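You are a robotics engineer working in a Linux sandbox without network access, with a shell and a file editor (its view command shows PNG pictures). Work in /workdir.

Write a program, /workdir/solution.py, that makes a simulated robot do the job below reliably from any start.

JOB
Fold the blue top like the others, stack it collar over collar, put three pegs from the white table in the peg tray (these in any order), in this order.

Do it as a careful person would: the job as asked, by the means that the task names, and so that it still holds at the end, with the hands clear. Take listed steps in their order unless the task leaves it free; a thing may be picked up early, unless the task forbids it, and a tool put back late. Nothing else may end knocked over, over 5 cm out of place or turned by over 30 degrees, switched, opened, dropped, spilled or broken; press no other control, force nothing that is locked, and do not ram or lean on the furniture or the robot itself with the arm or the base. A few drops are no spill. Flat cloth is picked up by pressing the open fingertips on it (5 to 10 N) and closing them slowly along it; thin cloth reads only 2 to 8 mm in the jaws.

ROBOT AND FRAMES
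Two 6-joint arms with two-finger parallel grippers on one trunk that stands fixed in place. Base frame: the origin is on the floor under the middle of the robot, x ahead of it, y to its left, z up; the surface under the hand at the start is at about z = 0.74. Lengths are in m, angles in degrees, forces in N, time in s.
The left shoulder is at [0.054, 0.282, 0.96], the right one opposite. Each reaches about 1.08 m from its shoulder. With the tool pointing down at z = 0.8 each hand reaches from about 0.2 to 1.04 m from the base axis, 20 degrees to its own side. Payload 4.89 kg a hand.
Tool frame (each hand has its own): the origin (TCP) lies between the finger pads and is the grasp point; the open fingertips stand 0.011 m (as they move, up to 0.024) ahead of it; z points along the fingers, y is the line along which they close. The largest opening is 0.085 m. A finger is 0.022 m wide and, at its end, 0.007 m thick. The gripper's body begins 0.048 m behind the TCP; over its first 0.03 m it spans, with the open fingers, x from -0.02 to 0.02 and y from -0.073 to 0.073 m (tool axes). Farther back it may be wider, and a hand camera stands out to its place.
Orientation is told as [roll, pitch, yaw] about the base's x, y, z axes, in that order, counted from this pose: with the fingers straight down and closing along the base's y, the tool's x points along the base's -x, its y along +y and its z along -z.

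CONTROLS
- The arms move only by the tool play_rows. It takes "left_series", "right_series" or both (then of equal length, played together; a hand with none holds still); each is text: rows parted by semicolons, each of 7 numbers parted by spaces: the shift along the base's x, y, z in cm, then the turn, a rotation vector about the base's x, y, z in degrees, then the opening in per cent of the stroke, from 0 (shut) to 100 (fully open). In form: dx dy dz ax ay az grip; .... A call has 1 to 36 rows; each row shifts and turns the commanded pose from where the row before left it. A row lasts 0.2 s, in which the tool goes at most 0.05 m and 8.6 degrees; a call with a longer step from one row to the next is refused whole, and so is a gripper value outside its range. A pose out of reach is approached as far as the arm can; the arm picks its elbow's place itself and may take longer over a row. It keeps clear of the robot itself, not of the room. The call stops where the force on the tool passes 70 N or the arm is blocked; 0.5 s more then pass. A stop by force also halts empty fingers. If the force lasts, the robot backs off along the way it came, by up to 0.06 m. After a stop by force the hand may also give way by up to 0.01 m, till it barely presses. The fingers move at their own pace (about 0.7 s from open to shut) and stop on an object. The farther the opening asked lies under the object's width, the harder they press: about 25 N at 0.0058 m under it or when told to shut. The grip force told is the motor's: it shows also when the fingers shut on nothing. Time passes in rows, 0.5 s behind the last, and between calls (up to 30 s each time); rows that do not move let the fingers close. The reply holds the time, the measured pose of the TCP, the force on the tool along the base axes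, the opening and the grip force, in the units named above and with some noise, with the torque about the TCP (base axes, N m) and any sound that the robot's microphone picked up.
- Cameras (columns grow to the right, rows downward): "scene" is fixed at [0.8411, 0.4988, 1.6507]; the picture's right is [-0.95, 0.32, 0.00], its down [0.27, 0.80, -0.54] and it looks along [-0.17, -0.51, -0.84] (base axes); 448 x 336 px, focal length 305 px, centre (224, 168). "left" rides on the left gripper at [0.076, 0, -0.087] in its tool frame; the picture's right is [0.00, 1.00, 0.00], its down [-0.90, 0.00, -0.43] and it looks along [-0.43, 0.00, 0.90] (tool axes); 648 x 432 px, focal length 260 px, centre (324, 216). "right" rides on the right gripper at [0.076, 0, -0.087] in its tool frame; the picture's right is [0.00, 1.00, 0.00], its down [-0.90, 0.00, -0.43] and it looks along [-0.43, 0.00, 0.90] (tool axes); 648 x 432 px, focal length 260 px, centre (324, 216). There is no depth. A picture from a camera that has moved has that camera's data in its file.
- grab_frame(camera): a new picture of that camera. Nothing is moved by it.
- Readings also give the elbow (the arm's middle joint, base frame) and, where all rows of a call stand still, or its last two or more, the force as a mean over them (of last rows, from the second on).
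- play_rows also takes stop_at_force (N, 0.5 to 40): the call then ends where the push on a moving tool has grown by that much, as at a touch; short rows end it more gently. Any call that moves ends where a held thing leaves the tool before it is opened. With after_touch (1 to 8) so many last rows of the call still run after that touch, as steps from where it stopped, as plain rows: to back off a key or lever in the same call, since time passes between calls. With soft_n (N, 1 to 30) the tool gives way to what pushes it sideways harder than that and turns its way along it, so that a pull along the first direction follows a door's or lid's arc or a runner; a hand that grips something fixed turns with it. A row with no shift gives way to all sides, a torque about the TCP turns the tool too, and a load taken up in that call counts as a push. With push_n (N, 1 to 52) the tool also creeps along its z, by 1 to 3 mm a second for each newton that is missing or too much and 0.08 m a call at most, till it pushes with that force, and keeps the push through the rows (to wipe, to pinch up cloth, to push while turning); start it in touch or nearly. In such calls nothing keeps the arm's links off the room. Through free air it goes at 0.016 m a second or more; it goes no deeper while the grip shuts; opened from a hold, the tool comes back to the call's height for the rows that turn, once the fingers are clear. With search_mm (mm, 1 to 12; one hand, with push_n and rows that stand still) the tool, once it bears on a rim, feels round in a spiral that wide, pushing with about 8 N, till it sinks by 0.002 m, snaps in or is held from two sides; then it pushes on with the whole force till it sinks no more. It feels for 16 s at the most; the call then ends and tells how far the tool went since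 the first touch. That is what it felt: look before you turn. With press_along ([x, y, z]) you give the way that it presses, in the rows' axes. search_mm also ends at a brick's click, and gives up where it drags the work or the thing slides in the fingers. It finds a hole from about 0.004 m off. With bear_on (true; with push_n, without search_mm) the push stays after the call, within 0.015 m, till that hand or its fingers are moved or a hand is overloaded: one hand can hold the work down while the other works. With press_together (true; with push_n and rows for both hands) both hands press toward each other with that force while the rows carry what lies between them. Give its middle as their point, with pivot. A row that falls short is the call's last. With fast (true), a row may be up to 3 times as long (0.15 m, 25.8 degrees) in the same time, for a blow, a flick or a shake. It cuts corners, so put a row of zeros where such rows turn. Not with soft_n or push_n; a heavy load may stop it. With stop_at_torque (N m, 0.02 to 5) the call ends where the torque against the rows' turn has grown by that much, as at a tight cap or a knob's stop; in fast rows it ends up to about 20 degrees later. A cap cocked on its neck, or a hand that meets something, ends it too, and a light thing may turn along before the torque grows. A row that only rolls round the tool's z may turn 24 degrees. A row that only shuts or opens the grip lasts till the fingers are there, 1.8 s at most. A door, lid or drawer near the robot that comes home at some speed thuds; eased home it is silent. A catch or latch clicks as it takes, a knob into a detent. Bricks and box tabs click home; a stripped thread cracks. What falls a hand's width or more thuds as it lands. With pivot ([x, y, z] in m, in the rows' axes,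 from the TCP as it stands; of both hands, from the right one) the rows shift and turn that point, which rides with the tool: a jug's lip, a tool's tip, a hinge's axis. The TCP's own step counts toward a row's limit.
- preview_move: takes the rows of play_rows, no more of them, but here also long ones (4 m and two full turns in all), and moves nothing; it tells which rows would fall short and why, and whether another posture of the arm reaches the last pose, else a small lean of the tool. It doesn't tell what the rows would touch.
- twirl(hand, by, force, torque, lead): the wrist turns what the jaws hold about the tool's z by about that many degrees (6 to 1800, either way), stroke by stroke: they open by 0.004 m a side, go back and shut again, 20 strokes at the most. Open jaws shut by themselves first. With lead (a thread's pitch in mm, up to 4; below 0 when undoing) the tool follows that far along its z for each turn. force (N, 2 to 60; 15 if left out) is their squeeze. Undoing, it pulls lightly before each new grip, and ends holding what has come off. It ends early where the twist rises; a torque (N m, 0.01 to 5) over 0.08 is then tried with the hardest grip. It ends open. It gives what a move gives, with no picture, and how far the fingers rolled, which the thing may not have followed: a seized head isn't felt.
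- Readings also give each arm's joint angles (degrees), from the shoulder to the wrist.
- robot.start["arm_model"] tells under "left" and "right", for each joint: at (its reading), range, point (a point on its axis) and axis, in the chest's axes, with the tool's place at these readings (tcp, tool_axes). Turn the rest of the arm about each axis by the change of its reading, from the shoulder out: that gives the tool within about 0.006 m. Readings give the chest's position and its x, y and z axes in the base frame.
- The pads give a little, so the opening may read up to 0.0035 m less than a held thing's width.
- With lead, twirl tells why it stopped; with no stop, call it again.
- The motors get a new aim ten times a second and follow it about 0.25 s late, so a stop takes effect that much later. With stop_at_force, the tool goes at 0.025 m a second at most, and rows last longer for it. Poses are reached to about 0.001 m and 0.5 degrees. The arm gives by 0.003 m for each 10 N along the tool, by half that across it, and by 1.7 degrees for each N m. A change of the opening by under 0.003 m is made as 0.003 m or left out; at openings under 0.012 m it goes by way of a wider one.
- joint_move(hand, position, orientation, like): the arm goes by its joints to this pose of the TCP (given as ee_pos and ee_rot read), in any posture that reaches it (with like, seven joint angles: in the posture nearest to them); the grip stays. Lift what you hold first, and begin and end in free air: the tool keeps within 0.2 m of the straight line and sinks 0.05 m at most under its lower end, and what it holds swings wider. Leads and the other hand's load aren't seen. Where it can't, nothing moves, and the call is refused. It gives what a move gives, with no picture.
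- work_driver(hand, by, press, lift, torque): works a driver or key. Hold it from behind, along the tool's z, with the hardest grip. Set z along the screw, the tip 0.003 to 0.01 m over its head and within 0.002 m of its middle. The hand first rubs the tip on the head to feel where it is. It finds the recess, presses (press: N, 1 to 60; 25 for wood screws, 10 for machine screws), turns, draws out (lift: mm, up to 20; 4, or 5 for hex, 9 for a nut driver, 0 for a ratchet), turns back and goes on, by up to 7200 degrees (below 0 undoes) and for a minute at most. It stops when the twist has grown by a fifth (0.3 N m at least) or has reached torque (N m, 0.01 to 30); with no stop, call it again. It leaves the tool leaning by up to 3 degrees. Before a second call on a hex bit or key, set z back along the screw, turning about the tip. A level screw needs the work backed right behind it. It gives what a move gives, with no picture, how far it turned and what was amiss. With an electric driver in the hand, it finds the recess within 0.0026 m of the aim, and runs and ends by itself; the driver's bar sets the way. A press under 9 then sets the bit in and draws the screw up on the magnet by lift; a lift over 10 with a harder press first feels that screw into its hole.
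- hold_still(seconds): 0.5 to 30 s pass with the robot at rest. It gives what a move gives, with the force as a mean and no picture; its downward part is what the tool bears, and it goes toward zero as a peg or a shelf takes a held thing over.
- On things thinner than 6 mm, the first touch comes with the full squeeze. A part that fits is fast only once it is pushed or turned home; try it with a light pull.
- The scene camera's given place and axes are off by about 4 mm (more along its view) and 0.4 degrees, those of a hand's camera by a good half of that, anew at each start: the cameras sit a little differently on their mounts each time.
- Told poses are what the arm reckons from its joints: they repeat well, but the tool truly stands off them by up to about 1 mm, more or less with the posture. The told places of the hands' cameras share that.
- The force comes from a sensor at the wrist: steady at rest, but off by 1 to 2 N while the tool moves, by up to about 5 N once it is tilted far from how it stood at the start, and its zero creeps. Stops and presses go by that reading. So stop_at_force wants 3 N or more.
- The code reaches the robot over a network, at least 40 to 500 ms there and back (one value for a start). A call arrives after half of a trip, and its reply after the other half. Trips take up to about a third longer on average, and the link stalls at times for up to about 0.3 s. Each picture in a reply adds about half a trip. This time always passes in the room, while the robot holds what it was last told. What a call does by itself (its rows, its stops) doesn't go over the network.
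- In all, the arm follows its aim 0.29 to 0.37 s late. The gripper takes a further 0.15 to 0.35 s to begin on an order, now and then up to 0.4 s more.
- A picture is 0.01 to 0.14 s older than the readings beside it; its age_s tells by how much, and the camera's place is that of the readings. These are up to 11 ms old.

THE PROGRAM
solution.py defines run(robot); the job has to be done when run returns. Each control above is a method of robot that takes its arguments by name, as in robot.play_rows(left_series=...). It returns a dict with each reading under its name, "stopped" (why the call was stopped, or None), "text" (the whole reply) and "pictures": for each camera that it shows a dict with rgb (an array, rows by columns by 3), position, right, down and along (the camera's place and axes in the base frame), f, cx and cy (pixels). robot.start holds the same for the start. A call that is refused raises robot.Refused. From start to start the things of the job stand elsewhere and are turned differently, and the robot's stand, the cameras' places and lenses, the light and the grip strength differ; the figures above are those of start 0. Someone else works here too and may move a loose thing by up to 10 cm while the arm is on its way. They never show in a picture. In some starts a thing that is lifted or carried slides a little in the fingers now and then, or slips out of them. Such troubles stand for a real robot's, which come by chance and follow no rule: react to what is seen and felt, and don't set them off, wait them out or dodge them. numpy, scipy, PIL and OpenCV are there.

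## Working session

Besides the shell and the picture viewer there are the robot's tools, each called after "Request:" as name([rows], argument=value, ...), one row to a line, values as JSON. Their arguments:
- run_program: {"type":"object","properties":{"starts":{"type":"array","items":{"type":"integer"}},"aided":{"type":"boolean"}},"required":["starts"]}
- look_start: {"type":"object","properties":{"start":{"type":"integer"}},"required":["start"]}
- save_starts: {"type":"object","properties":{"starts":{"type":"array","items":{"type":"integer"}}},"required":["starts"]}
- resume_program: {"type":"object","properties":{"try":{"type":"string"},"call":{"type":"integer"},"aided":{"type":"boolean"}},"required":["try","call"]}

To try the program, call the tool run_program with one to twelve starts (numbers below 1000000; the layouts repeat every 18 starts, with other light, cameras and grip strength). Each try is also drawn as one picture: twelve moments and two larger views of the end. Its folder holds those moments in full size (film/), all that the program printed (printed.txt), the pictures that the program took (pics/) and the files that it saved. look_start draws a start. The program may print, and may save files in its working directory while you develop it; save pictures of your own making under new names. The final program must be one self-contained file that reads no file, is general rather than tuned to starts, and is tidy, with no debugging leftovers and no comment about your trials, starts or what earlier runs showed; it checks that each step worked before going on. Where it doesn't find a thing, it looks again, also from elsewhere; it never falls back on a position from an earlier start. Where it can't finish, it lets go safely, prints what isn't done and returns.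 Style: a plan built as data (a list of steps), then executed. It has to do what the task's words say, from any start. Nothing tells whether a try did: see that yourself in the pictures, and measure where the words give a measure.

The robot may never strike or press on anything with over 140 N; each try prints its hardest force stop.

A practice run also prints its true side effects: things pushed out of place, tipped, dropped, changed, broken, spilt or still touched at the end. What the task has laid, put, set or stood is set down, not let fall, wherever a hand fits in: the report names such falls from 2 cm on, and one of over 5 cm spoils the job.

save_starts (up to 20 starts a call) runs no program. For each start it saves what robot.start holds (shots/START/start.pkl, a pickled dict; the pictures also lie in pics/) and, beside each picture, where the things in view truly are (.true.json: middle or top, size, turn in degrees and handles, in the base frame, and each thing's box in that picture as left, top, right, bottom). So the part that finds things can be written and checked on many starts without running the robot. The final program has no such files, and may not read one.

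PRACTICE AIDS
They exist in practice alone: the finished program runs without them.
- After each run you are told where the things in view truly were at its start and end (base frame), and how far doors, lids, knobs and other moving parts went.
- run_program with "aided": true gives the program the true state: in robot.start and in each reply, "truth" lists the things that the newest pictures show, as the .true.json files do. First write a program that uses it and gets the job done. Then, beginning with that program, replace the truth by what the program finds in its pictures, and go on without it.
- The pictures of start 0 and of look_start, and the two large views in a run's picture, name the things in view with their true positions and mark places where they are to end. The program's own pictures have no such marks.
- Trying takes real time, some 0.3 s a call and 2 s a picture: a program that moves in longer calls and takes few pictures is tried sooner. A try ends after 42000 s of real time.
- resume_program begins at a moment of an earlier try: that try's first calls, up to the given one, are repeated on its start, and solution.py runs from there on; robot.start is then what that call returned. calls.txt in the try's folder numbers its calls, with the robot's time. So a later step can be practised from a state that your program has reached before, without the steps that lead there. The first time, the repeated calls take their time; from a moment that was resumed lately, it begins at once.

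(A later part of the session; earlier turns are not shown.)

```bash
cd /workdir; ls; ls src dev runs | head -120; wc -l src/*.py
```

```text
dev
pics
runs
shots
solution.py
src
start0
dev:
base.py
core.py
e1.py
e2.py
e3.py
e4.py
e5.py
e6.py
mock.py
sheet.py
stages.py
tops.py
truth.py
viz.py

runs:
002_start1
003_start1
004_start1
004_start16
004_start5
006_start1
006_start109
006_start127
006_start145
006_start163
006_start181
006_start19
006_start199
006_start37
006_start55
006_start73
006_start91
007_start19
008_start37
009_start1
009_start109
009_start127
009_start145
009_start163
009_start181
009_start19
009_start199
009_start37
009_start55
009_start73
009_start91
010_start1
010_start109
010_start127
010_start145
010_start163
010_start181
010_start19
010_start199
010_start37
010_start55
010_start73
010_start91
011_start0
011_start10
011_start11
011_start12
011_start2
011_start3
011_start4
011_start5
011_start6
011_start7
011_start8
011_start9
012_start1
012_start13
012_start14
012_start15
012_start16
012_start17

src:
a_arms.py
b_vision.py
c_layout.py
d_job.py
  226 src/a_arms.py
  273 src/b_vision.py
   71 src/c_layout.py
  656 src/d_job.py
 1226 total
```

```bash
cd /workdir; cat src/a_arms.py src/b_vision.py
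```

```text
import math
from collections import Counter
from dataclasses import dataclass

import cv2
import numpy as np
from scipy import ndimage
from scipy.optimize import minimize
from scipy.spatial.transform import Rotation

HANDS = ('left', 'right')
SIDE = {'left': 1.0, 'right': -1.0}
TABLE = 0.74            # height of the table top
TABLE_SIZE = np.array([0.72, 1.5])
BASKET_SIZE, BASKET_RIM = np.array([0.34, 0.27]), TABLE + 0.055
TRAY_SIZE, TRAY_RIM = np.array([0.12, 0.10]), TABLE + 0.04
FOLDED_SIZE, PILE_TOP = np.array([0.244, 0.215]), TABLE + 0.041
PEGS = 3
STROKE = 0.085          # largest opening of the jaws
TIP = 0.024             # shut fingertips ahead of the TCP
EASY_SPAN, FULL_SPAN = 0.8, 0.811   # shoulder to wrist; the stretched arm makes 0.817
DOWN = np.diag([-1.0, 1.0, -1.0])
X, Y = np.array([1.0, 0.0]), np.array([0.0, 1.0])


def unit(v):
    v = np.asarray(v, float)
    return v / np.linalg.norm(v)


def angle(v):
    return math.degrees(math.atan2(v[1], v[0]))


def direction(degrees):
    return np.array([math.cos(math.radians(degrees)), math.sin(math.radians(degrees))])


def normal(v):
    """v turned a quarter turn anticlockwise."""
    return np.array([-v[1], v[0]])


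def wrap(degrees, period=360):
    return (degrees + period / 2) % period - period / 2


def other(hand):
    return 'right' if hand == 'left' else 'left'


def rotation(yaw, lean):
    """Tool axes for a yaw and a lean (the level way the fingers point, times degrees)."""
    swing = Rotation.from_rotvec([lean[1], -lean[0], 0], degrees=True)
    return (swing * Rotation.from_euler('z', yaw, degrees=True)).as_matrix() @ DOWN


def heading(hand, p):
    """Way of the arm's plane when its wrist stands over p."""
    d = np.array([p[0] - 0.06, p[1] - 0.42 * SIDE[hand]])
    return angle(d) + SIDE[hand] * math.degrees(math.asin(min(1.0, 0.134 / np.linalg.norm(d))))


def span(hand, tip, lean):
    """Shoulder-to-wrist distance that a fingertip place and lean need."""
    z = rotation(0, lean)[:, 2]
    wrist = np.asarray(tip) - (0.242 + TIP) * z
    ahead = direction(heading(hand, wrist))
    joint = wrist - 0.1 * unit(np.cross(z, np.append(normal(ahead), 0)))
    return math.hypot((joint[:2] - [0.06, 0.42 * SIDE[hand]]) @ ahead, joint[2] - 0.96)


def most_lean(z):
    """Largest lean that keeps the camera and the wrist off the table with the fingertips at height z."""
    return np.interp(z - TABLE, [0.0, 0.02, 0.15], [36, 42, 70])


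def lean_to_reach(hand, tip, lean=(0, 0), way=None):
    """The given lean, increased along way (by default outward) until the arm reaches tip."""
    way = direction(heading(hand, tip)) if way is None else way
    lean = np.asarray(lean, float)
    while span(hand, tip, lean) > EASY_SPAN and np.linalg.norm(lean + way) <= most_lean(tip[2]):
        lean = lean + way
    return lean


def reaches(hand, xy, z):
    return span(hand, [*xy, z], direction(heading(hand, xy)) * most_lean(z)) < FULL_SPAN


def pulled_in(hand, xy, z, way):
    """xy, moved along way as far as it takes to bring it within reach."""
    return next((xy + way * s for s in np.arange(0, 0.4, 0.005) if reaches(hand, xy + way * s, z)), xy)


def distance(hand, points):
    """Level distance from the arm's first axis."""
    return np.linalg.norm(np.asarray(points) - [0.06, 0.42 * SIDE[hand]], axis=-1)


def flat_grip(hand, xy, z, across, lean):
    """Line of the jaws (as near to across as reach allows) and a lean that keeps both fingertips level."""
    options = []
    for turn in range(-90, 91, 10):
        line = direction(angle(across) + turn)
        way = normal(line) * np.sign(normal(line) @ direction(heading(hand, xy)))
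        tilt = lean_to_reach(hand, [*xy, z], way * (way @ lean), way)
        short = max(0.0, span(hand, [*xy, z], tilt) - EASY_SPAN)
        options.append((3000 * short + abs(turn) + np.linalg.norm(tilt - lean), line, tilt))
    return min(options, key=lambda option: option[0])[1:]


def fingertip_lead(opening):
    """How far the fingertips stand ahead of the TCP."""
    return 0.011 + 0.93 * (math.sqrt(0.0571 ** 2 - (opening / 2 - 0.005) ** 2) - 0.043)


def jaw_yaw(across, near):
    """Of the two yaws that close the jaws along across, the one nearer to near."""
    return near + wrap(angle(across) - 90 - near, 180)


@dataclass
class To:
    """A waypoint of the shut fingertips; what is left out stays as it was."""
    xy: object = None
    z: float = None
    yaw: float = None
    lean: object = None     # the arm leans farther outward where reach calls for it
    jaws: float = None
    rows: int = 1
    step: float = 0.047
    rigid: bool = False     # no lean is added


class Arms:
    """Turns waypoints into rows and keeps the newest readings."""

    def __init__(self, robot):
        self.robot = robot
        self.reading = dict(robot.start)
        self.aim = {h: self.measured(h, self.width(h)) for h in HANDS}
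        self.lean = {h: (0.0, 0.0) for h in HANDS}

    def width(self, hand):
        return self.reading[hand + '_grip_width']

    def force(self, hand):
        return np.array(self.reading[hand + '_force'], float)

    def xy(self, hand):
        return self.aim[hand][:2].copy()

    def z(self, hand):
        return self.aim[hand][2]

    def yaw(self, hand):
        return self.aim[hand][3]

    def measured(self, hand, jaws):
        """Pose from the readings: fingertips x, y, z, yaw, lean x, lean y, opening."""
        turn = Rotation.from_euler('xyz', self.reading[hand + '_ee_rot'], degrees=True).as_matrix()
        z = -turn[:, 2]
        tip = np.array(self.reading[hand + '_ee_pos']) + TIP * z
        lean = z[:2] / max(np.linalg.norm(z[:2]), 1e-9) * math.degrees(math.acos(np.clip(-z[2], -1, 1)))
        spin = (rotation(0, lean) @ DOWN).T @ turn
        ahead = heading(hand, tip)
        return np.array([*tip, ahead + wrap(angle(spin[:, 0]) - ahead), *lean, jaws])

    def resolve(self, hand, before, to):
        pose = before.copy()
        for index, value in ((slice(0, 2), to.xy), (2, to.z), (3, to.yaw), (6, to.jaws)):
            if value is not None:
                pose[index] = value
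        if to.lean is not None:
            self.lean[hand] = to.lean
        pose[4:6] = self.lean[hand] if to.rigid else lean_to_reach(hand, pose[:3], self.lean[hand])
        return pose

    @staticmethod
    def row(a, b):
        ra, rb = rotation(a[3], a[4:6]), rotation(b[3], b[4:6])
        shift = b[:3] - a[:3] - TIP * (rb[:, 2] - ra[:, 2])
        turn = Rotation.from_matrix(rb @ ra.T).as_rotvec(degrees=True)
        return np.array([*shift * 100, *turn, np.clip(b[6] / STROKE * 100, 0, 100)])

    def move(self, ways, **options):
        """Plays {hand: [To, ...]}, the hands in step. Returns why it stopped early, or None."""
        poses = {h: [self.aim[h]] for h in ways}
        for i in range(max(map(len, ways.values()))):
            tos = {h: w[i] if i < len(w) else To() for h, w in ways.items()}
            ends = {h: (poses[h][-1], self.resolve(h, poses[h][-1], tos[h])) for h in ways}
            count = max(t.rows for t in tos.values())
            for h, (a, b) in ends.items():
                parts = np.linspace(a, b, 7)
                rows = np.array([self.row(p, q) for p, q in zip(parts, parts[1:])]) * 6
                count = max(count, math.ceil(np.linalg.norm(rows[:, :3], axis=1).max() / 100 / tos[h].step),
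                            math.ceil(np.linalg.norm(rows[:, 3:6], axis=1).max() / 8.3))
            for h, (a, b) in ends.items():
                poses[h] += list(np.linspace(a, b, count + 1)[1:])
        total = len(next(iter(poses.values()))) - 1
        for first in range(0, total, 36):
            parts = {h: p[first:first + 37] for h, p in poses.items()}
            series = {h + '_series': '; '.join(' '.join('%.4f' % v for v in self.row(a, b)) for a, b in zip(p, p[1:]))
                      for h, p in parts.items()}
            try:
                reply = self.robot.play_rows(**series, **options)
            except self.robot.Refused as refusal:
                return str(refusal)
            self.reading.update(reply)
            stopped = reply['stopped']
            for h, p in parts.items():
                now = self.measured(h, p[-1][6])
                off = self.row(now, p[-1])
                astray = np.linalg.norm(off[:3]) > 1.2 or np.linalg.norm(off[3:6]) > 4
                self.aim[h] = now if reply['stopped'] or astray else p[-1]
                if astray and not stopped:
                    stopped = 'the %s hand fell short' % h
            if stopped:
                return stopped
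        return None

    def picture(self, camera):
        reply = self.robot.grab_frame(camera=camera)
        self.reading.update(reply)
        return dict(reply['pictures'][camera], jaws_open=self.width(camera) > 0.075)


# ---------------------------------------------------------------- seeing

class Frame:
    """A place and a turn on the table: u is its first axis, v lies to the left of it."""

    def __init__(self, origin, turn):
        self.origin, self.turn = np.asarray(origin, float), turn
        self.u = direction(turn)
        self.v = normal(self.u)

    def at(self, a, b):
        return self.origin + np.multiply.outer(a, self.u) + np.multiply.outer(b, self.v)

    def local(self, points):
        return (np.asarray(points) - self.origin) @ np.array([self.u, self.v]).T

    def outside(self, points, size):
        """Distance of points from a rectangle of this size round the origin, negative within."""
        beyond = np.abs(self.local(points)) - np.asarray(size) / 2
        return np.linalg.norm(np.maximum(beyond, 0), axis=-1) + np.minimum(beyond.max(-1), 0)


def rectangle(size):
    """Closed anticlockwise outline."""
    return np.array([(1, -1), (1, 1), (-1, 1), (-1, -1), (1, -1)]) * np.asarray(size) / 2


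def along_outline(corners, spacing=0.008):
    """Evenly spread points of an outline, and the way to the left at each."""
    ends = np.asarray(corners, float)
    parts = [np.linspace(a, b, max(2, int(np.linalg.norm(b - a) / spacing)), endpoint=False) for a, b in zip(ends, ends[1:])]
    points = np.vstack(parts)
    return points, np.array([unit(normal(d)) for d in np.gradient(points, axis=0)])


CELL = 0.002
GRID = np.stack(np.meshgrid(np.arange(0.1, 1.45, CELL), np.arange(-1.0, 1.4, CELL), indexing='ij'), -1).astype('f4')

# Half of the open gripper as a hand's camera sees it, in focal lengths from the picture's centre.
GRIPPER = np.array([(-2.0, 1.2), (-1.25, 0.66), (-0.96, 0.44), (-0.68, 0.42), (-0.49, 0.16), (-0.42, 0.125),
                    (-0.305, 0.14), (-0.305, 0.29), (-0.41, 0.52), (-0.42, 0.66)])


def sample(image, points):
    """Values of an image on GRID at points of the table."""
    cells = np.moveaxis((np.asarray(points) - GRID[0, 0]) / CELL, -1, 0)
    return ndimage.map_coordinates(image, cells, order=1, mode='nearest')


def unhidden(picture):
    """Pixels of a hand's picture that its gripper leaves free."""
    outline = np.vstack([GRIPPER, GRIPPER[::-1] * [-1, 1]])
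    if not picture.get('jaws_open', True):
        outline = cv2.convexHull(outline.astype('f4'))[:, 0]
    outline = outline * picture['f'] + [picture['cx'], picture['cy']]
    return cv2.fillPoly(np.ones(picture['rgb'].shape[:2], 'f4'), [outline.astype('i4')], 0)


def top_view(picture, z):
    """The white-balanced picture laid on the level plane at height z, and where it is in view."""
    axes = np.array([picture['right'], picture['down'], picture['along']])
    rays = GRID @ axes[:, :2].T.astype('f4') + (axes @ ([0, 0, z] - np.asarray(picture['position']))).astype('f4')
    pixels = picture['f'] * rays[..., :2] / np.maximum(rays[..., 2:], 1e-3) + [picture['cx'] - 0.5, picture['cy'] - 0.5]
    pixels = pixels.astype('f4')
    rgb = cv2.GaussianBlur(picture['rgb'].astype('f4'), (0, 0), 0.7)
    some = rgb[::4, ::4].reshape(-1, 3)
    order = np.argsort(some.sum(1))
    white = np.median(some[order[int(0.6 * len(order)):int(0.9 * len(order))]], axis=0)
    seen = cv2.remap(unhidden(picture), pixels, None, cv2.INTER_LINEAR) > 0.99
    return cv2.remap(rgb / white, pixels, None, cv2.INTER_LINEAR), seen


def excess(a, b):
    return (a - b) / (a + b + 0.1)


# For each colour a measure that is about 0 on the table and about 1 on the thing.
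def blue(r, g, b):
    return np.minimum(excess(b, r), 3 * excess(b, g) + 0.25) / 0.31


def yellow(r, g, b):
    return np.minimum(excess(g, b) / 0.44, (0.2 - np.abs(excess(r, g) - 0.04)) / 0.12)


def green(r, g, b):
    return np.minimum(excess(g, r) / 0.35, excess(g, b) / 0.27)


def orange(r, g, b):
    return np.minimum(excess(r, g) / 0.22, excess(r, b) / 0.5)


def colour_map(pictures, colour, z):
    """How far each cell of GRID has the colour (0 to 1), the nearest camera counting most, and where it was seen."""
    total, weight = np.zeros(GRID.shape[:2]), np.zeros(GRID.shape[:2])
    for picture in pictures:
        rgb, seen = top_view(picture, z)
        level = colour(*cv2.split(rgb))
        strong = seen & (level > 0.55)
        if strong.sum() > 1500:
            around = seen & ~strong & (cv2.blur(strong.astype('f4'), (25, 25)) > 0.01)
            low, high = np.median(level[around]), np.median(level[strong])
            level = (level - low) / (high - low)
        trust = seen / (0.1 ** 2 + ((GRID - picture['position'][:2]) ** 2).sum(-1)) ** 2
        total += trust * np.clip(level, -2, 1)
        weight += trust
    return total / np.maximum(weight, 1e-9), weight > 0


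class Shape:
    """Silhouette of the largest patch of a colour on a level plane."""

    def __init__(self, pictures, colour, z, within=True):
        level, self.seen = colour_map(pictures, colour, z)
        labels, _ = ndimage.label((level > 0.4) & within)
        patch = (labels == 1 + np.argmax(np.bincount(labels.ravel(), minlength=2)[1:])).astype('u1')
        rims = cv2.findContours(patch, cv2.RETR_EXTERNAL, cv2.CHAIN_APPROX_NONE)[0]
        filled = cv2.drawContours(patch, rims, -1, 1, cv2.FILLED)
        self.mask = filled > 0
        self.points = GRID[self.mask].astype(float)
        self.area = len(self.points) * CELL ** 2
        self.marks = GRID[self.mask & (level < -0.4)]
        self.rim = rims[0][:, 0, ::-1] * CELL + GRID[0, 0] if rims else np.zeros((0, 2))
        self.depth = (cv2.distanceTransform(filled, cv2.DIST_L2, 5) - cv2.distanceTransform(1 - filled, cv2.DIST_L2, 5)) * CELL

    def inside(self, points):
        """Distance from the outline, positive within."""
        return sample(self.depth, np.atleast_2d(points))

    def whole(self):
        """Whether all of the outline was in view."""
        return self.area > 0 and self.seen[self.depth > -0.006].all()

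    def extreme(self, way, near=None, radius=0.05):
        """The point of the outline (within radius of near) that stands out farthest along way."""
        rim = self.rim
        if near is not None:
            distance = np.linalg.norm(rim - near, axis=1)
            rim = rim[distance < max(radius, distance.min() + 0.02)]
        score = rim @ unit(way)
        best = rim[score > score.max() - 0.003]
        return best[np.argmin(np.linalg.norm(best - best.mean(0), axis=1))]

    def inward(self, point):
        """The way into the shape from a point of its outline."""
        return unit(self.points[np.linalg.norm(self.points - point, axis=1) < 0.035].mean(0) - point)

    def fit(self, outline, turns):
        """Best place for an outline that has the shape to its left: (frame, share of it that fits)."""
        points, inward = along_outline(outline)
        middle = points.mean(0)
        probes = np.vstack([points + 0.008 * inward, points - 0.008 * inward]) - middle
        wanted = np.repeat([0.008, -0.008], len(points))

        def misses(turn, places):
            return np.abs(self.inside(places[:, None] + Frame((0, 0), turn).at(*probes.T)) - wanted)

        def cost(turn, places):
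            return np.minimum(misses(turn, places), 0.025).mean(1)

        low, high = self.rim.min(0), self.rim.max(0) + 0.001
        places = np.mgrid[low[0]:high[0]:0.016, low[1]:high[1]:0.016].reshape(2, -1).T
        coarse = []
        for turn in turns:
            costs = cost(turn, places)
            coarse.append((costs.min(), turn, *places[costs.argmin()]))
        frame = polish(cost, [c[1:] for c in sorted(coarse)[:3]])
        share = (misses(frame.turn, frame.origin[None]) < 0.012).mean()
        return Frame(frame.at(*-middle), frame.turn), share

    def box(self, along):
        """Frame of the smallest rectangle round the shape, its first axis nearest to along, and its size."""
        corners = cv2.boxPoints(cv2.minAreaRect(self.rim.astype('f4')))
        turn = angle(along) + wrap(angle(corners[1] - corners[0]) - angle(along), 90)
        local = Frame((0, 0), turn).local(self.points)
        low, high = np.percentile(local, [1, 99], axis=0)
        return Frame(Frame((0, 0), turn).at(*(low + high) / 2), turn), (high - low) / 0.98


def polish(cost, guesses):
    """The frame of least cost(turn, places) near the guesses (turn, x, y)."""
    fits = [minimize(lambda q: cost(q[0] * 300, q[None, 1:])[0], [turn / 300, x, y], method='Nelder-Mead',
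                     options={'initial_simplex': [turn / 300, x, y] + np.eye(4, 3) * 0.006, 'xatol': 3e-4, 'fatol': 1})
            for turn, x, y in guesses]
    best = min(fits, key=lambda f: f.fun).x
    return Frame(best[1:], best[0] * 300)


def find_table(pictures, things):
    """The table's near edge (x) and left end (y): the straight edges that enclose the given points."""
    low, high = np.min(things, axis=0), np.max(things, axis=0)
    views = [top_view(picture, TABLE) for picture in pictures]
    found = []
    for axis in (0, 1):
        places, across = (GRID[:, 0, 0], GRID[0, :, 1]) if axis == 0 else (GRID[0, :, 1], GRID[:, 0, 0])
        first, last = (low[1], high[1]) if axis == 0 else (found[0], found[0] + TABLE_SIZE[0])
        band = (across > first) & (across < last)
        strength = np.zeros(len(places))
        for rgb, seen in views:
            rgb, seen = np.moveaxis(rgb, axis, 0)[:, band], np.moveaxis(seen, axis, 0)[:, band]
            steps = np.abs(cv2.blur(np.roll(rgb, 2, 0) - np.roll(rgb, -2, 0), (15, 1))).sum(-1)
            valid = np.roll(seen, 3, 0) & np.roll(seen, -3, 0)
            rows = valid.sum(1) > 60
            line = np.nanmedian(np.where(valid, steps, np.nan)[rows], axis=1)
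            strength[rows] = np.maximum(strength[rows], np.log1p(line / 0.03))
        score = np.sqrt(strength) + np.sqrt(np.interp(places + TABLE_SIZE[axis], places, strength))
        score[(places > low[axis] - 0.04) | (places + TABLE_SIZE[axis] < high[axis] + 0.1)] = -1
        found.append(float(places[score.argmax()]))
    return found[0], found[1] + TABLE_SIZE[1]


def find_basket(pictures, near, turns=range(-90, 90, 2)):
    """Frame of the basket, from the bright line of its rim; u runs along its long side."""
    points, inward = along_outline(rectangle(BASKET_SIZE - 0.007), 0.02)
    straight = (np.abs(points) < BASKET_SIZE / 2 - 0.035).any(1)
    points, inward = points[straight], inward[straight] * 0.007
    views = [top_view(picture, BASKET_RIM) for picture in pictures]
    greys = [np.where(seen, np.log(rgb.mean(-1) + 0.05), np.nan) for rgb, seen in views]

    def cost(turn, places):
        spots = [places[:, None] + Frame((0, 0), turn).at(*(points + k * inward).T) for k in (0, 1, -1)]
        steps = [on - beside for on, *sides in ([sample(grey, s) for s in spots] for grey in greys) for beside in sides]
        return -np.tanh(np.nan_to_num(steps) / 0.05).mean((0, 2))

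    places = near + np.mgrid[-0.048:0.05:0.004, -0.048:0.05:0.004].reshape(2, -1).T
    coarse = []
    for turn in turns:
        costs = cost(turn, places)
        coarse.append((costs.min(), turn, *places[costs.argmin()]))
    return polish(cost, [c[1:] for c in sorted(coarse)[:3]])


def find_pile(pictures, within=True):
    """Frame of the pile, u pointing to the end with the collar, or None."""
    top = Shape(pictures, yellow, PILE_TOP - 0.006, within)
    if top.area < 0.5 * FOLDED_SIZE.prod():
        return None
    outline = rectangle(FOLDED_SIZE - 0.016)
    frame, _ = top.fit(outline, range(-90, 90, 10))
    rgb, seen = top_view(min(pictures, key=lambda p: np.linalg.norm(p['position'][:2] - frame.origin)), PILE_TOP)
    grey = cv2.GaussianBlur(rgb.mean(-1), (0, 0), 1)
    seams = np.where(seen & (top.depth > 0.018), cv2.GaussianBlur(grey, (0, 0), 4) / np.maximum(grey, 0.01), 1)
    a, b = np.mgrid[0.03:0.1:CELL, -0.04:0.04:CELL]
    turn = max(frame.turn + np.arange(4) * 90, key=lambda t: sample(seams, Frame(frame.origin, t).at(a, b)).max(0).mean())
    return top.fit(outline, [wrap(turn)])[0]


def find_tray(pictures, within=True):
    """Frame of the peg tray, u along its long side, or None."""
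    tray = Shape(pictures, green, TRAY_RIM - 0.002, within)
    if tray.area < 0.4 * TRAY_SIZE.prod():
        return None
    return tray.fit(rectangle(TRAY_SIZE), range(-90, 90, 10))[0]


def find_pegs(pictures, ground, within):
    """Frames of the pegs that lie within the given cells, u along their length."""
    level, _ = colour_map(pictures, orange, ground + 0.011)
    mask = (level > 0.4) & within
    labels, count = ndimage.label(cv2.dilate(mask.astype('u1'), np.ones((5, 5))))
    pegs = []
    for label in range(1, count + 1):
        points = GRID[mask & (labels == label)].astype(float)
        if len(points) < 60:
            continue
        turn = angle(np.linalg.svd(points - points.mean(0), full_matrices=False)[2][0])
        low, high = np.percentile(Frame((0, 0), turn).local(points), [2, 98], axis=0)
        if 0.045 < (high - low)[0] < 0.105 and 0.008 < (high - low)[1] < 0.045:
            pegs.append(Frame(Frame((0, 0), turn).at(*(low + high) / 2), turn))
    return pegs
```

```bash
cd /workdir; cat src/c_layout.py
```

```text
# ---------------------------------------------------------------- the top's pattern and the room it needs

# Half of the flat top's outline: distance below the tips of the collar, distance from the middle.
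NECK, SHOULDER, CUFF_TOP, CUFF_LOW = (0.0, 0.056), (0.049, 0.153), (0.13, 0.272), (0.212, 0.2)
ARMPIT, HEM = (0.199, 0.173), (0.478, 0.17)
HALF = np.array([(HEM[0], 0.0), HEM, ARMPIT, CUFF_LOW, CUFF_TOP, (0.082, 0.215), SHOULDER, (0.016, 0.072), NECK, (0.014, 0.0)])


def half(side, points=HALF):
    """Those points on the given side of the pattern, ordered anticlockwise."""
    return (np.asarray(points) * [1, side])[::int(side)]


WHOLE = np.vstack([half(1), half(-1)[1:]])
FLANK = np.vstack([[(0.36, HEM[1])], HALF[2:]])
SKIRT = np.array([(0.3, -HEM[1]), (HEM[0], -HEM[1]), HEM, (0.3, HEM[1])])


def cells_of(corners):
    """Cells of GRID inside a polygon."""
    pixels = np.round((np.asarray(corners) - GRID[0, 0]) / CELL)[:, ::-1].astype('i4')
    return cv2.fillPoly(np.zeros(GRID.shape[:2], 'u1'), [pixels], 1) > 0


def footprint(frame, size):
    return cells_of(frame.at(*rectangle(size).T))


def swept(*polygons):
    """Cells of GRID that a thing covers on its straight way between these places."""
    return cells_of(cv2.convexHull(np.vstack(polygons).astype('f4'))[:, 0])


def clearance(taken):
    """Distance of each cell of GRID from the taken ones."""
    return cv2.distanceTransform((~taken).astype('u1'), cv2.DIST_L2, 5) * CELL


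def nearest_cell(allowed, point):
    cells = GRID[allowed].astype(float)
    return cells[np.linalg.norm(cells - point, axis=1).argmin()] if len(cells) else None


def folding_place(edge, pile, taken):
    """Frame for the flat top, collar towards the robot: left of the pile, clear of what is taken, in reach of both hands."""
    free = clearance(taken)
    outline = along_outline(WHOLE, 0.03)[0]
    necks = np.mgrid[0.3:0.8:0.01, pile.origin[1] + 0.25:0.8:0.01].reshape(2, -1).T
    options = []
    for turn in range(-20, 21, 5):
        def spots(points):
            return necks[:, None] + Frame((0, 0), turn).at(*np.asarray(points).T)

        far = np.max([distance(h, spots(half(SIDE[h], [(0.458, 0.148), (0.42, 0.05), (0.14, -0.04)]))).max(1) for h in HANDS], axis=0)
        cramped = np.maximum(0, 0.29 - spots([(0, -0.148), (0, 0.148)])[..., 0].min(1))
        cramped += np.maximum(0, 0.3 - distance('left', spots([(0.04, 0.08)]))[:, 0])
        overhang = np.maximum(0, edge + 0.025 - spots([(0.02, -0.08), (0.02, 0.08), (0.1, -0.272), (0.1, 0.272)])[..., 0].min(1))
        crowded = np.maximum(0, 0.03 - sample(free, spots(outline)).min(1))
        cost = (np.maximum(far, 0.9) + 4 * np.maximum(0, far - 1.05) + 2 * overhang + 10 * (cramped + crowded)
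                + 0.001 * abs(turn) + 0.02 * np.linalg.norm(necks - [edge + 0.06, pile.origin[1]], axis=1))
        options.append((cost.min(), Frame(necks[cost.argmin()], turn)))
    return min(options, key=lambda option: option[0])[1]


def spreading_place(edge, taken):
    """Frame, square to the table, of the line on which the held edge of the top is laid while it is spread."""
    x = max(edge + 0.03, 0.35)
    things = GRID[taken & (GRID[..., 0] < x + 0.42)]
    return Frame((x, np.max(things[:, 1] + np.where(things[:, 0] < x + 0.12, 0.28, 0.21), initial=0.0)), 0)
```

```bash
cd /workdir; sed -n 1,330p src/d_job.py
```

```text
# ---------------------------------------------------------------- handling

class Failed(Exception):
    """A step could not be carried through."""


@dataclass
class Spot:
    """A place to pinch on the edge of the cloth."""
    edge: object
    inward: object
    yaw: float              # of the two yaws that fit, the one nearer to this is taken
    lean: object = (0, 0)


def abreast(frame, a, z, apart, yaws=None, lean=None):
    """Waypoints for both hands, side by side across the frame's first axis."""
    return {h: To(pulled_in(h, frame.at(a, SIDE[h] * apart / 2), z, -frame.u), z, yaws and yaws[h], lean) for h in HANDS}


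def together(*stages):
    return {h: [stage[h] for stage in stages] for h in stages[0]}


def release(xy, z, way, gap=0.018):
    """Waypoints that open the jaws a little and comb the held edge flat along way."""
    return [To(xy + way * 0.002, z, jaws=gap, rows=2), To(xy + way * 0.005, rows=2),
            To(xy + way * 0.04, z + 0.004, rows=3), To(z=z + 0.07)]


class Worker:
    """Looking, pinching and carrying at the table."""

    def __init__(self, robot):
        self.arms = Arms(robot)
        self.edge, self.end = 0.2, 0.65     # near edge and left end of the table: the tightest until they are seen

    def go(self, ways, **options):
        stopped = self.arms.move(ways, **options)
        if stopped:
            raise Failed(stopped)

    def holds(self, hand):
        return self.arms.aim[hand][6] < 0.012 and self.arms.width(hand) > 0.0008

    def carry(self, ways, hands=None):
        """Moves and makes sure that the hands still hold what they held."""
        self.go(ways)
        for hand in hands or ways:
            if not self.holds(hand):
                raise Failed('the %s hand lost its hold' % hand)

    def rise(self, hand):
        return To(z=max(self.arms.z(hand), 0.9))

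    def aside(self, hand, y):
        """Waypoint for an idle hand while the other one works as far across as y."""
        side = SIDE[hand]
        y = min(side * max(side * y + 0.42, 0.3), self.end - 0.15)
        return To([np.clip(self.arms.xy(hand)[0], 0.48, 0.7), y], 1.08, -45 * side, (0, 0), STROKE)

    def peer(self, hand, point, z, also=None):
        """Picture from above point (or as near to it as the upright hand gets), the other hand out of the way."""
        xy = np.array([point[0], min(point[1], self.end - 0.15)])
        back = direction(heading(hand, xy))
        while span(hand, [*xy, z], (0, 0)) > EASY_SPAN:
            xy = xy - 0.01 * back
        across = min([point[1], (point if also is None else also)[1]], key=lambda y: SIDE[hand] * y)
        self.go({hand: [self.rise(hand), To(xy, z, angle(back), (0, 0), STROKE)],
                 other(hand): [self.rise(other(hand)), self.aside(other(hand), across)]})
        return self.arms.picture(hand)

    def overlook(self, frame, a, apart=0.38, first=None):
        """Pictures from both hands, on either side of a point of the frame's axis."""
        over = abreast(frame, a, 1.13, apart, {h: frame.turn - 90 * SIDE[h] for h in HANDS}, (0, 0))
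        ways = {h: list((first or {}).get(h, [self.rise(h)])) for h in HANDS}
        for h in HANDS:
            over[h].jaws = STROKE
            ways[h] += [To()] * (max(map(len, ways.values())) - len(ways[h]))
        self.go({h: ways[h] + [over[h]] for h in HANDS})
        return [self.arms.picture(h) for h in HANDS]

    def cloth(self, pictures, z=TABLE + 0.005):
        top = Shape(pictures, blue, z, GRID[..., 0] > self.edge - 0.12)
        if top.area < 0.008:
            raise Failed('the blue top is not in view')
        return top

    def pinch(self, spots, opening=0.036, level=TABLE):
        """Presses the open fingertips on the cloth's edge and shuts them along it. Returns the points now held."""
        held = {}
        for attempt in range(3):
            press, shut = {}, {}
            for hand, spot in spots.items():
                inward = unit(spot.inward)
                line, lean = flat_grip(hand, spot.edge + inward * 0.025, level, inward, np.asarray(spot.lean, float))
                tilt = math.radians(np.linalg.norm(lean))
                middle = spot.edge + inward * (max(0.012, (opening / 2 - 0.008) * (line @ inward)) + 0.006 * attempt)
                middle[0] = max(middle[0], self.edge + 0.012 + abs(line[0]) * opening / 2)
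                held[hand] = middle + line * opening / 2 * (1 if line @ inward > 0.5 else 0.5)
                lead = unit(lean) * 0.008 if tilt > 0.1 else 0
                z = level + 0.011 * math.sin(tilt) - 0.0007 * attempt
                low = z - (TIP - fingertip_lead(opening)) * math.cos(tilt) - 0.0003
                press[hand] = [To(middle + lead, low + 0.07, jaw_yaw(line, spot.yaw), lean, opening),
                               To(z=low + 0.008, rigid=True), To(z=low, rows=2, rigid=True)]
                shut[hand] = [To(held[hand] + lead, z + 0.0002, jaws=0, rows=5, rigid=True),
                              To(z=z + 0.0017, rows=3, rigid=True), To(z=z + 0.014, rows=2, rigid=True)]
            self.go(together(*({h: (press[h] + shut[h])[i] for h in spots} for i in range(6))))
            spots = {h: spot for h, spot in spots.items() if not self.holds(h)}
            if not spots:
                return held
        raise Failed('the cloth does not come up in the fingers')

    def stretch(self, apart):
        """Draws the hands apart until they are that far apart or the cloth between them is taut. Returns their distance."""
        left, right = self.arms.xy('left'), self.arms.xy('right')
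        if np.linalg.norm(left - right) > apart - 0.012:
            return apart
        ends = {h: (left + right) / 2 + unit(left - right) * SIDE[h] * apart / 2 for h in HANDS}
        taut = self.arms.move({h: [To(ends[h])] for h in HANDS}, stop_at_force=4)
        return np.linalg.norm(self.arms.xy('left') - self.arms.xy('right')) - 0.008 if taut else apart

    def slide(self, hand, find, guess, size, rim, goal):
        """Slides an open box by one of its walls to goal(box as found). Returns where it was found first."""
        first = None
        for _ in range(4):
            box = find(self.peer(hand, guess, rim + 2 * size[1] * 0.65))
            if box is None:
                raise Failed('the thing to be moved is not in view')
            box = Frame(box.origin, wrap(box.turn, 180) if first is None else target.turn + wrap(box.turn - target.turn, 180))
            if first is None:
                first, target = box, goal(box)
            if np.linalg.norm(box.origin - target.origin) < 0.02 and abs(box.turn - target.turn) < 8:
                return first
            wall = (0.004 - size[1] / 2) * np.sign(first.v[1])
            yaw = jaw_yaw(box.v, heading(hand, box.origin))
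            self.go({hand: [To(box.at(0, wall), rim + 0.06, yaw, jaws=0.05), To(z=rim - 0.02), To(z=rim - 0.0199, jaws=0, rows=4)]})
            way = [To(target.at(0, wall), rim - 0.019, yaw + target.turn - box.turn, step=0.025)] if self.holds(hand) else []
            self.arms.move({hand: way + [To(jaws=0.03, rows=3)]})
            self.go({hand: [To(jaws=0.03), To(z=rim + 0.1)]})
            guess = target.origin if way else box.origin
        raise Failed('the thing does not slide to its place')

    def let_go(self, over):
        """Sets down whatever the hands hold, opens them and lifts them clear."""
        arms = self.arms
        holding = [h for h in HANDS if self.holds(h)]
        if holding:
            places = np.array([arms.xy(h) for h in holding])
            high = max(arms.z(h) for h in holding) > 0.86
            shift = over - places.mean(0) if high else X * max(0.0, self.edge + 0.05 - places[:, 0].min())
            arms.move({h: [To(arms.xy(h) + shift, min(arms.z(h), 0.83), lean=(0, 0))] if h in holding
                       else [self.aside(h, (places + shift)[0, 1])] for h in HANDS})
            arms.move({h: [To(z=TABLE + 0.008)] for h in holding}, stop_at_force=4)
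        arms.move({h: [To(jaws=max(arms.aim[h][6], 0.04), rows=3), To(z=max(arms.z(h), 0.95), lean=(0, 0))] for h in HANDS})


# ---------------------------------------------------------------- the steps

FOLD_LINE = 0.103       # distance of the side folds from the middle of the top
SLEEVE_GRIP = 'top'
DRAG_HEIGHT = 0.88
SURVEY_POSES = [((0.42, 0.42), (0.42, -0.25), 1.25, 0), ((0.58, 0.42), (0.58, -0.3), 1.15, 90),
                ((0.55, 0.35), (0.55, -0.15), 1.15, -60), ((0.6, 0.2), (0.6, -0.55), 1.15, 0)]


class Job(Worker):
    """Each step raises Failed where it cannot go on, and returns a complaint where its result is not good."""

    def __init__(self, robot):
        super().__init__(robot)
        self.table = self.pile = self.tray = self.basket = None
        self.homes = {}             # where the things that were moved out of the way belong
        self.line = self.place = self.busy = self.tray_spot = None
        self.top = self.frame = self.size = self.corner = None
        self.in_basket, self.stacked, self.pegs_in = True, False, 0

    # -- the table

    def survey(self):
        pictures = []
        for left, right, z, yaw in SURVEY_POSES:
            self.go({'left': [To(left, z, -yaw, (0, 0), STROKE)], 'right': [To(right, z, yaw, (0, 0), STROKE)]})
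            pictures += [self.arms.picture(h) for h in HANDS]
            if len(pictures) < 4:
                continue
            heap, self.pile = Shape(pictures, blue, TABLE + 0.04), find_pile(pictures)
            if heap.area < 0.01 or self.pile is None:
                continue
            self.edge, self.end = find_table(pictures, [heap.points.mean(0), self.pile.origin])
            self.table = Frame([self.edge, self.end] + TABLE_SIZE * [0.5, -0.5], 0)
            self.tray = find_tray(pictures, footprint(self.table, TABLE_SIZE + 0.04))
            if self.tray is not None:
                self.basket = Frame(heap.points.mean(0), 0)
                return self.share_out_table()
        raise Failed('the top, the pile or the tray is not to be seen')

    def share_out_table(self):
        """Chooses where to spread and fold the top, and a place for the tray if it stands in the way."""
        pile, tray = footprint(self.pile, FOLDED_SIZE + 0.015), footprint(self.tray, TRAY_SIZE)
        folded = rectangle(FOLDED_SIZE).T
        for taken in (pile | tray, pile):
            self.place, self.line = folding_place(self.edge, self.pile, taken), spreading_place(self.edge, taken)
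            lane = swept(self.pile.at(*folded), self.pile.at(*folded) + 0.2 * self.pile.v, self.place.at(folded[0] + 0.33, folded[1]))
            self.busy = (pile | lane | cells_of(self.place.at(*WHOLE.T)) | cells_of(self.line.at(WHOLE[:, 0] - 0.1, WHOLE[:, 1]))
                         | (GRID[..., 1] > self.line.origin[1] - 0.2))
            if not (lane & tray).any():
                break
        if taken is pile:
            self.tray_spot = nearest_cell((clearance(self.busy) > 0.09) & footprint(self.table, TABLE_SIZE - 0.15), self.tray.origin)

    def loose_pegs(self, pictures, z=TABLE):
        """The pegs on the table that are not in the tray."""
        from_pile = self.pile.outside(GRID, FOLDED_SIZE)
        within = footprint(self.table, TABLE_SIZE - 0.02) & ~footprint(self.tray, TRAY_SIZE + 0.01)
        return find_pegs(pictures, z, within & ((from_pile > 0.022) | (from_pile < -0.022)))

    def scan_for_pegs(self, wanted):
        """Looks over the table, from further places while fewer loose pegs than wanted show."""
        pictures = []
        for shift, apart in ((0.05, 0.6), (0.4, 0.45), (-0.15, 0.45)):
            y = min(self.pile.origin[1] + shift, self.end - 0.45)
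            pictures += self.overlook(Frame((np.clip(self.edge + 0.2, 0.48, 0.75), y), 0), 0, apart)
            self.tray = find_tray(pictures, footprint(self.table, TABLE_SIZE + 0.04)) or self.tray
            pegs = self.loose_pegs(pictures)
            if len(pegs) >= wanted:
                break
        return pegs

    def take_peg(self, peg, destination):
        """Picks up the peg with the hand that reaches both it and the destination best. Returns that hand."""
        hand = min(HANDS, key=lambda h: max(0.86, *distance(h, [peg.origin, destination])) + 0.001 * SIDE[h])
        on_pile = self.pile.outside(peg.origin, FOLDED_SIZE) < 0
        ground = PILE_TOP + 0.025 * self.stacked if on_pile else TABLE
        pegs = self.loose_pegs([self.peer(hand, peg.origin, ground + 0.19, destination)], ground)
        if not pegs:
            raise Failed('the peg is no longer where it was')
        peg = min(pegs, key=lambda p: np.linalg.norm(p.origin - peg.origin))
        self.go({hand: [To(peg.origin, ground + 0.06, jaw_yaw(peg.v, heading(hand, peg.origin)), jaws=0.045),
                        To(z=ground + 0.0045), To(z=ground + 0.005, jaws=0.008, rows=4)]})
        if self.arms.width(hand) < 0.012:
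            self.go({hand: [To(jaws=0.045, rows=2), To(z=0.9)]})
            raise Failed('the fingers missed the peg')
        return hand

    def set_peg_down(self, hand, xy, yaw, z):
        width = self.arms.width(hand)
        self.go({hand: [To(xy, max(self.arms.z(hand), 0.83), yaw), To(z=z + 0.022)]})
        if self.arms.width(hand) < 0.012:
            raise Failed('the peg slipped out of the fingers')
        self.arms.move({hand: [To(z=z)]}, stop_at_force=4)
        self.go({hand: [To(jaws=width + 0.006, z=self.arms.z(hand) + 0.0001, rows=3), To(z=0.86)]})

    def park_pegs(self):
        """Moves the pegs that lie where the top is to be folded; they go into the tray only after the stacking."""
        for _ in range(6):
            pegs = self.scan_for_pegs(PEGS)
            corners = self.tray.at(*rectangle(TRAY_SIZE).T)
            tray = swept(corners, corners + (0 if self.tray_spot is None else self.tray_spot - self.tray.origin))
            free = clearance(self.busy if self.tray_spot is None else self.busy | tray)
            in_the_way = [p for p in pegs if sample(free, p.at(np.array([-0.038, 0, 0.038]), 0)).min() < 0.03]
            if not in_the_way:
                return None
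            for peg in in_the_way:
                taken = self.busy | tray
                for neighbour in pegs:
                    taken = taken | footprint(neighbour, (0.076, 0.022))
                spot = nearest_cell((clearance(taken) > 0.085) & footprint(self.table, TABLE_SIZE - 0.14)
                                    & (distance('right', GRID) < 0.86) & (GRID[..., 0] > 0.34), (peg.origin + self.tray.origin) / 2)
                if spot is None:
                    raise Failed('there is no room to put a peg aside')
                hand = self.take_peg(peg, spot)
                self.carry({hand: [To(z=0.83)]})
                self.set_peg_down(hand, spot, self.arms.yaw(hand), TABLE + 0.0055)
                peg.origin, peg.turn = spot, peg.turn
        raise Failed('pegs stay in the way')

    def slide_tray(self, goal):
        def find(picture):
            return find_tray([picture], footprint(self.table, TABLE_SIZE + 0.04))

        found = self.slide('right', find, self.tray.origin, TRAY_SIZE, TRAY_RIM, goal)
        self.tray = goal(found)
        return found

    def slide_basket(self, goal):
        def find(picture):
            heap = Shape([picture], blue, TABLE + 0.04)
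            near = heap.points.mean(0) if self.in_basket and heap.area > 0.01 else self.basket.origin
            return find_basket([picture], near)

        found = self.slide('left', find, self.basket.origin, BASKET_SIZE, BASKET_RIM, goal)
        self.basket = goal(found)
        return found

    def make_room(self):
        """Slides the basket, and the tray if need be, out of the way."""
        def clear_of_top(basket):
            right = basket.at(*rectangle(BASKET_SIZE - 0.02).T)[:, 1].min()
            needed = max(self.line.origin[1] + 0.28, self.place.at(*WHOLE.T)[:, 1].max() + 0.02)
            if right > needed:
                return basket
            y = np.clip(needed + BASKET_SIZE[1] / 2, basket.origin[1], self.end - BASKET_SIZE[1] / 2 + 0.01)
            return Frame((basket.origin[0], y), 0)

        if self.tray_spot is not None:
            self.homes.setdefault('tray', self.slide_tray(lambda tray: Frame(self.tray_spot, tray.turn)))
        self.homes.setdefault('basket', self.slide_basket(clear_of_top))

    def put_back(self):
        for name, slide in (('basket', self.slide_basket), ('tray', self.slide_tray)):
            if name in self.homes:
                slide(lambda _: self.homes[name])
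                del self.homes[name]

    def fill_tray(self):
        slots = np.array([0.026, -0.026, 0.0])
        for _ in range(2 * PEGS):
            pegs = self.scan_for_pegs(PEGS - self.pegs_in)
            if not pegs:
                return None if self.pegs_in >= PEGS else 'only %d pegs were found' % self.pegs_in
            for peg in sorted(pegs, key=lambda p: np.linalg.norm(p.origin - self.tray.origin)):
                hand = self.take_peg(peg, self.tray.origin)
                self.carry({hand: [To(z=0.83), To(self.tray.origin, 0.95, heading(hand, self.tray.origin))]})
                picture = self.arms.picture(hand)
                self.tray = find_tray([picture], footprint(self.table, TABLE_SIZE + 0.04)) or self.tray
                level, _ = colour_map([picture], orange, TABLE + 0.015)
                filled = [(sample(level, self.tray.at(*np.mgrid[s - 0.01:s + 0.011:CELL, -0.03:0.03:CELL])) > 0.4).mean() for s in slots]
```

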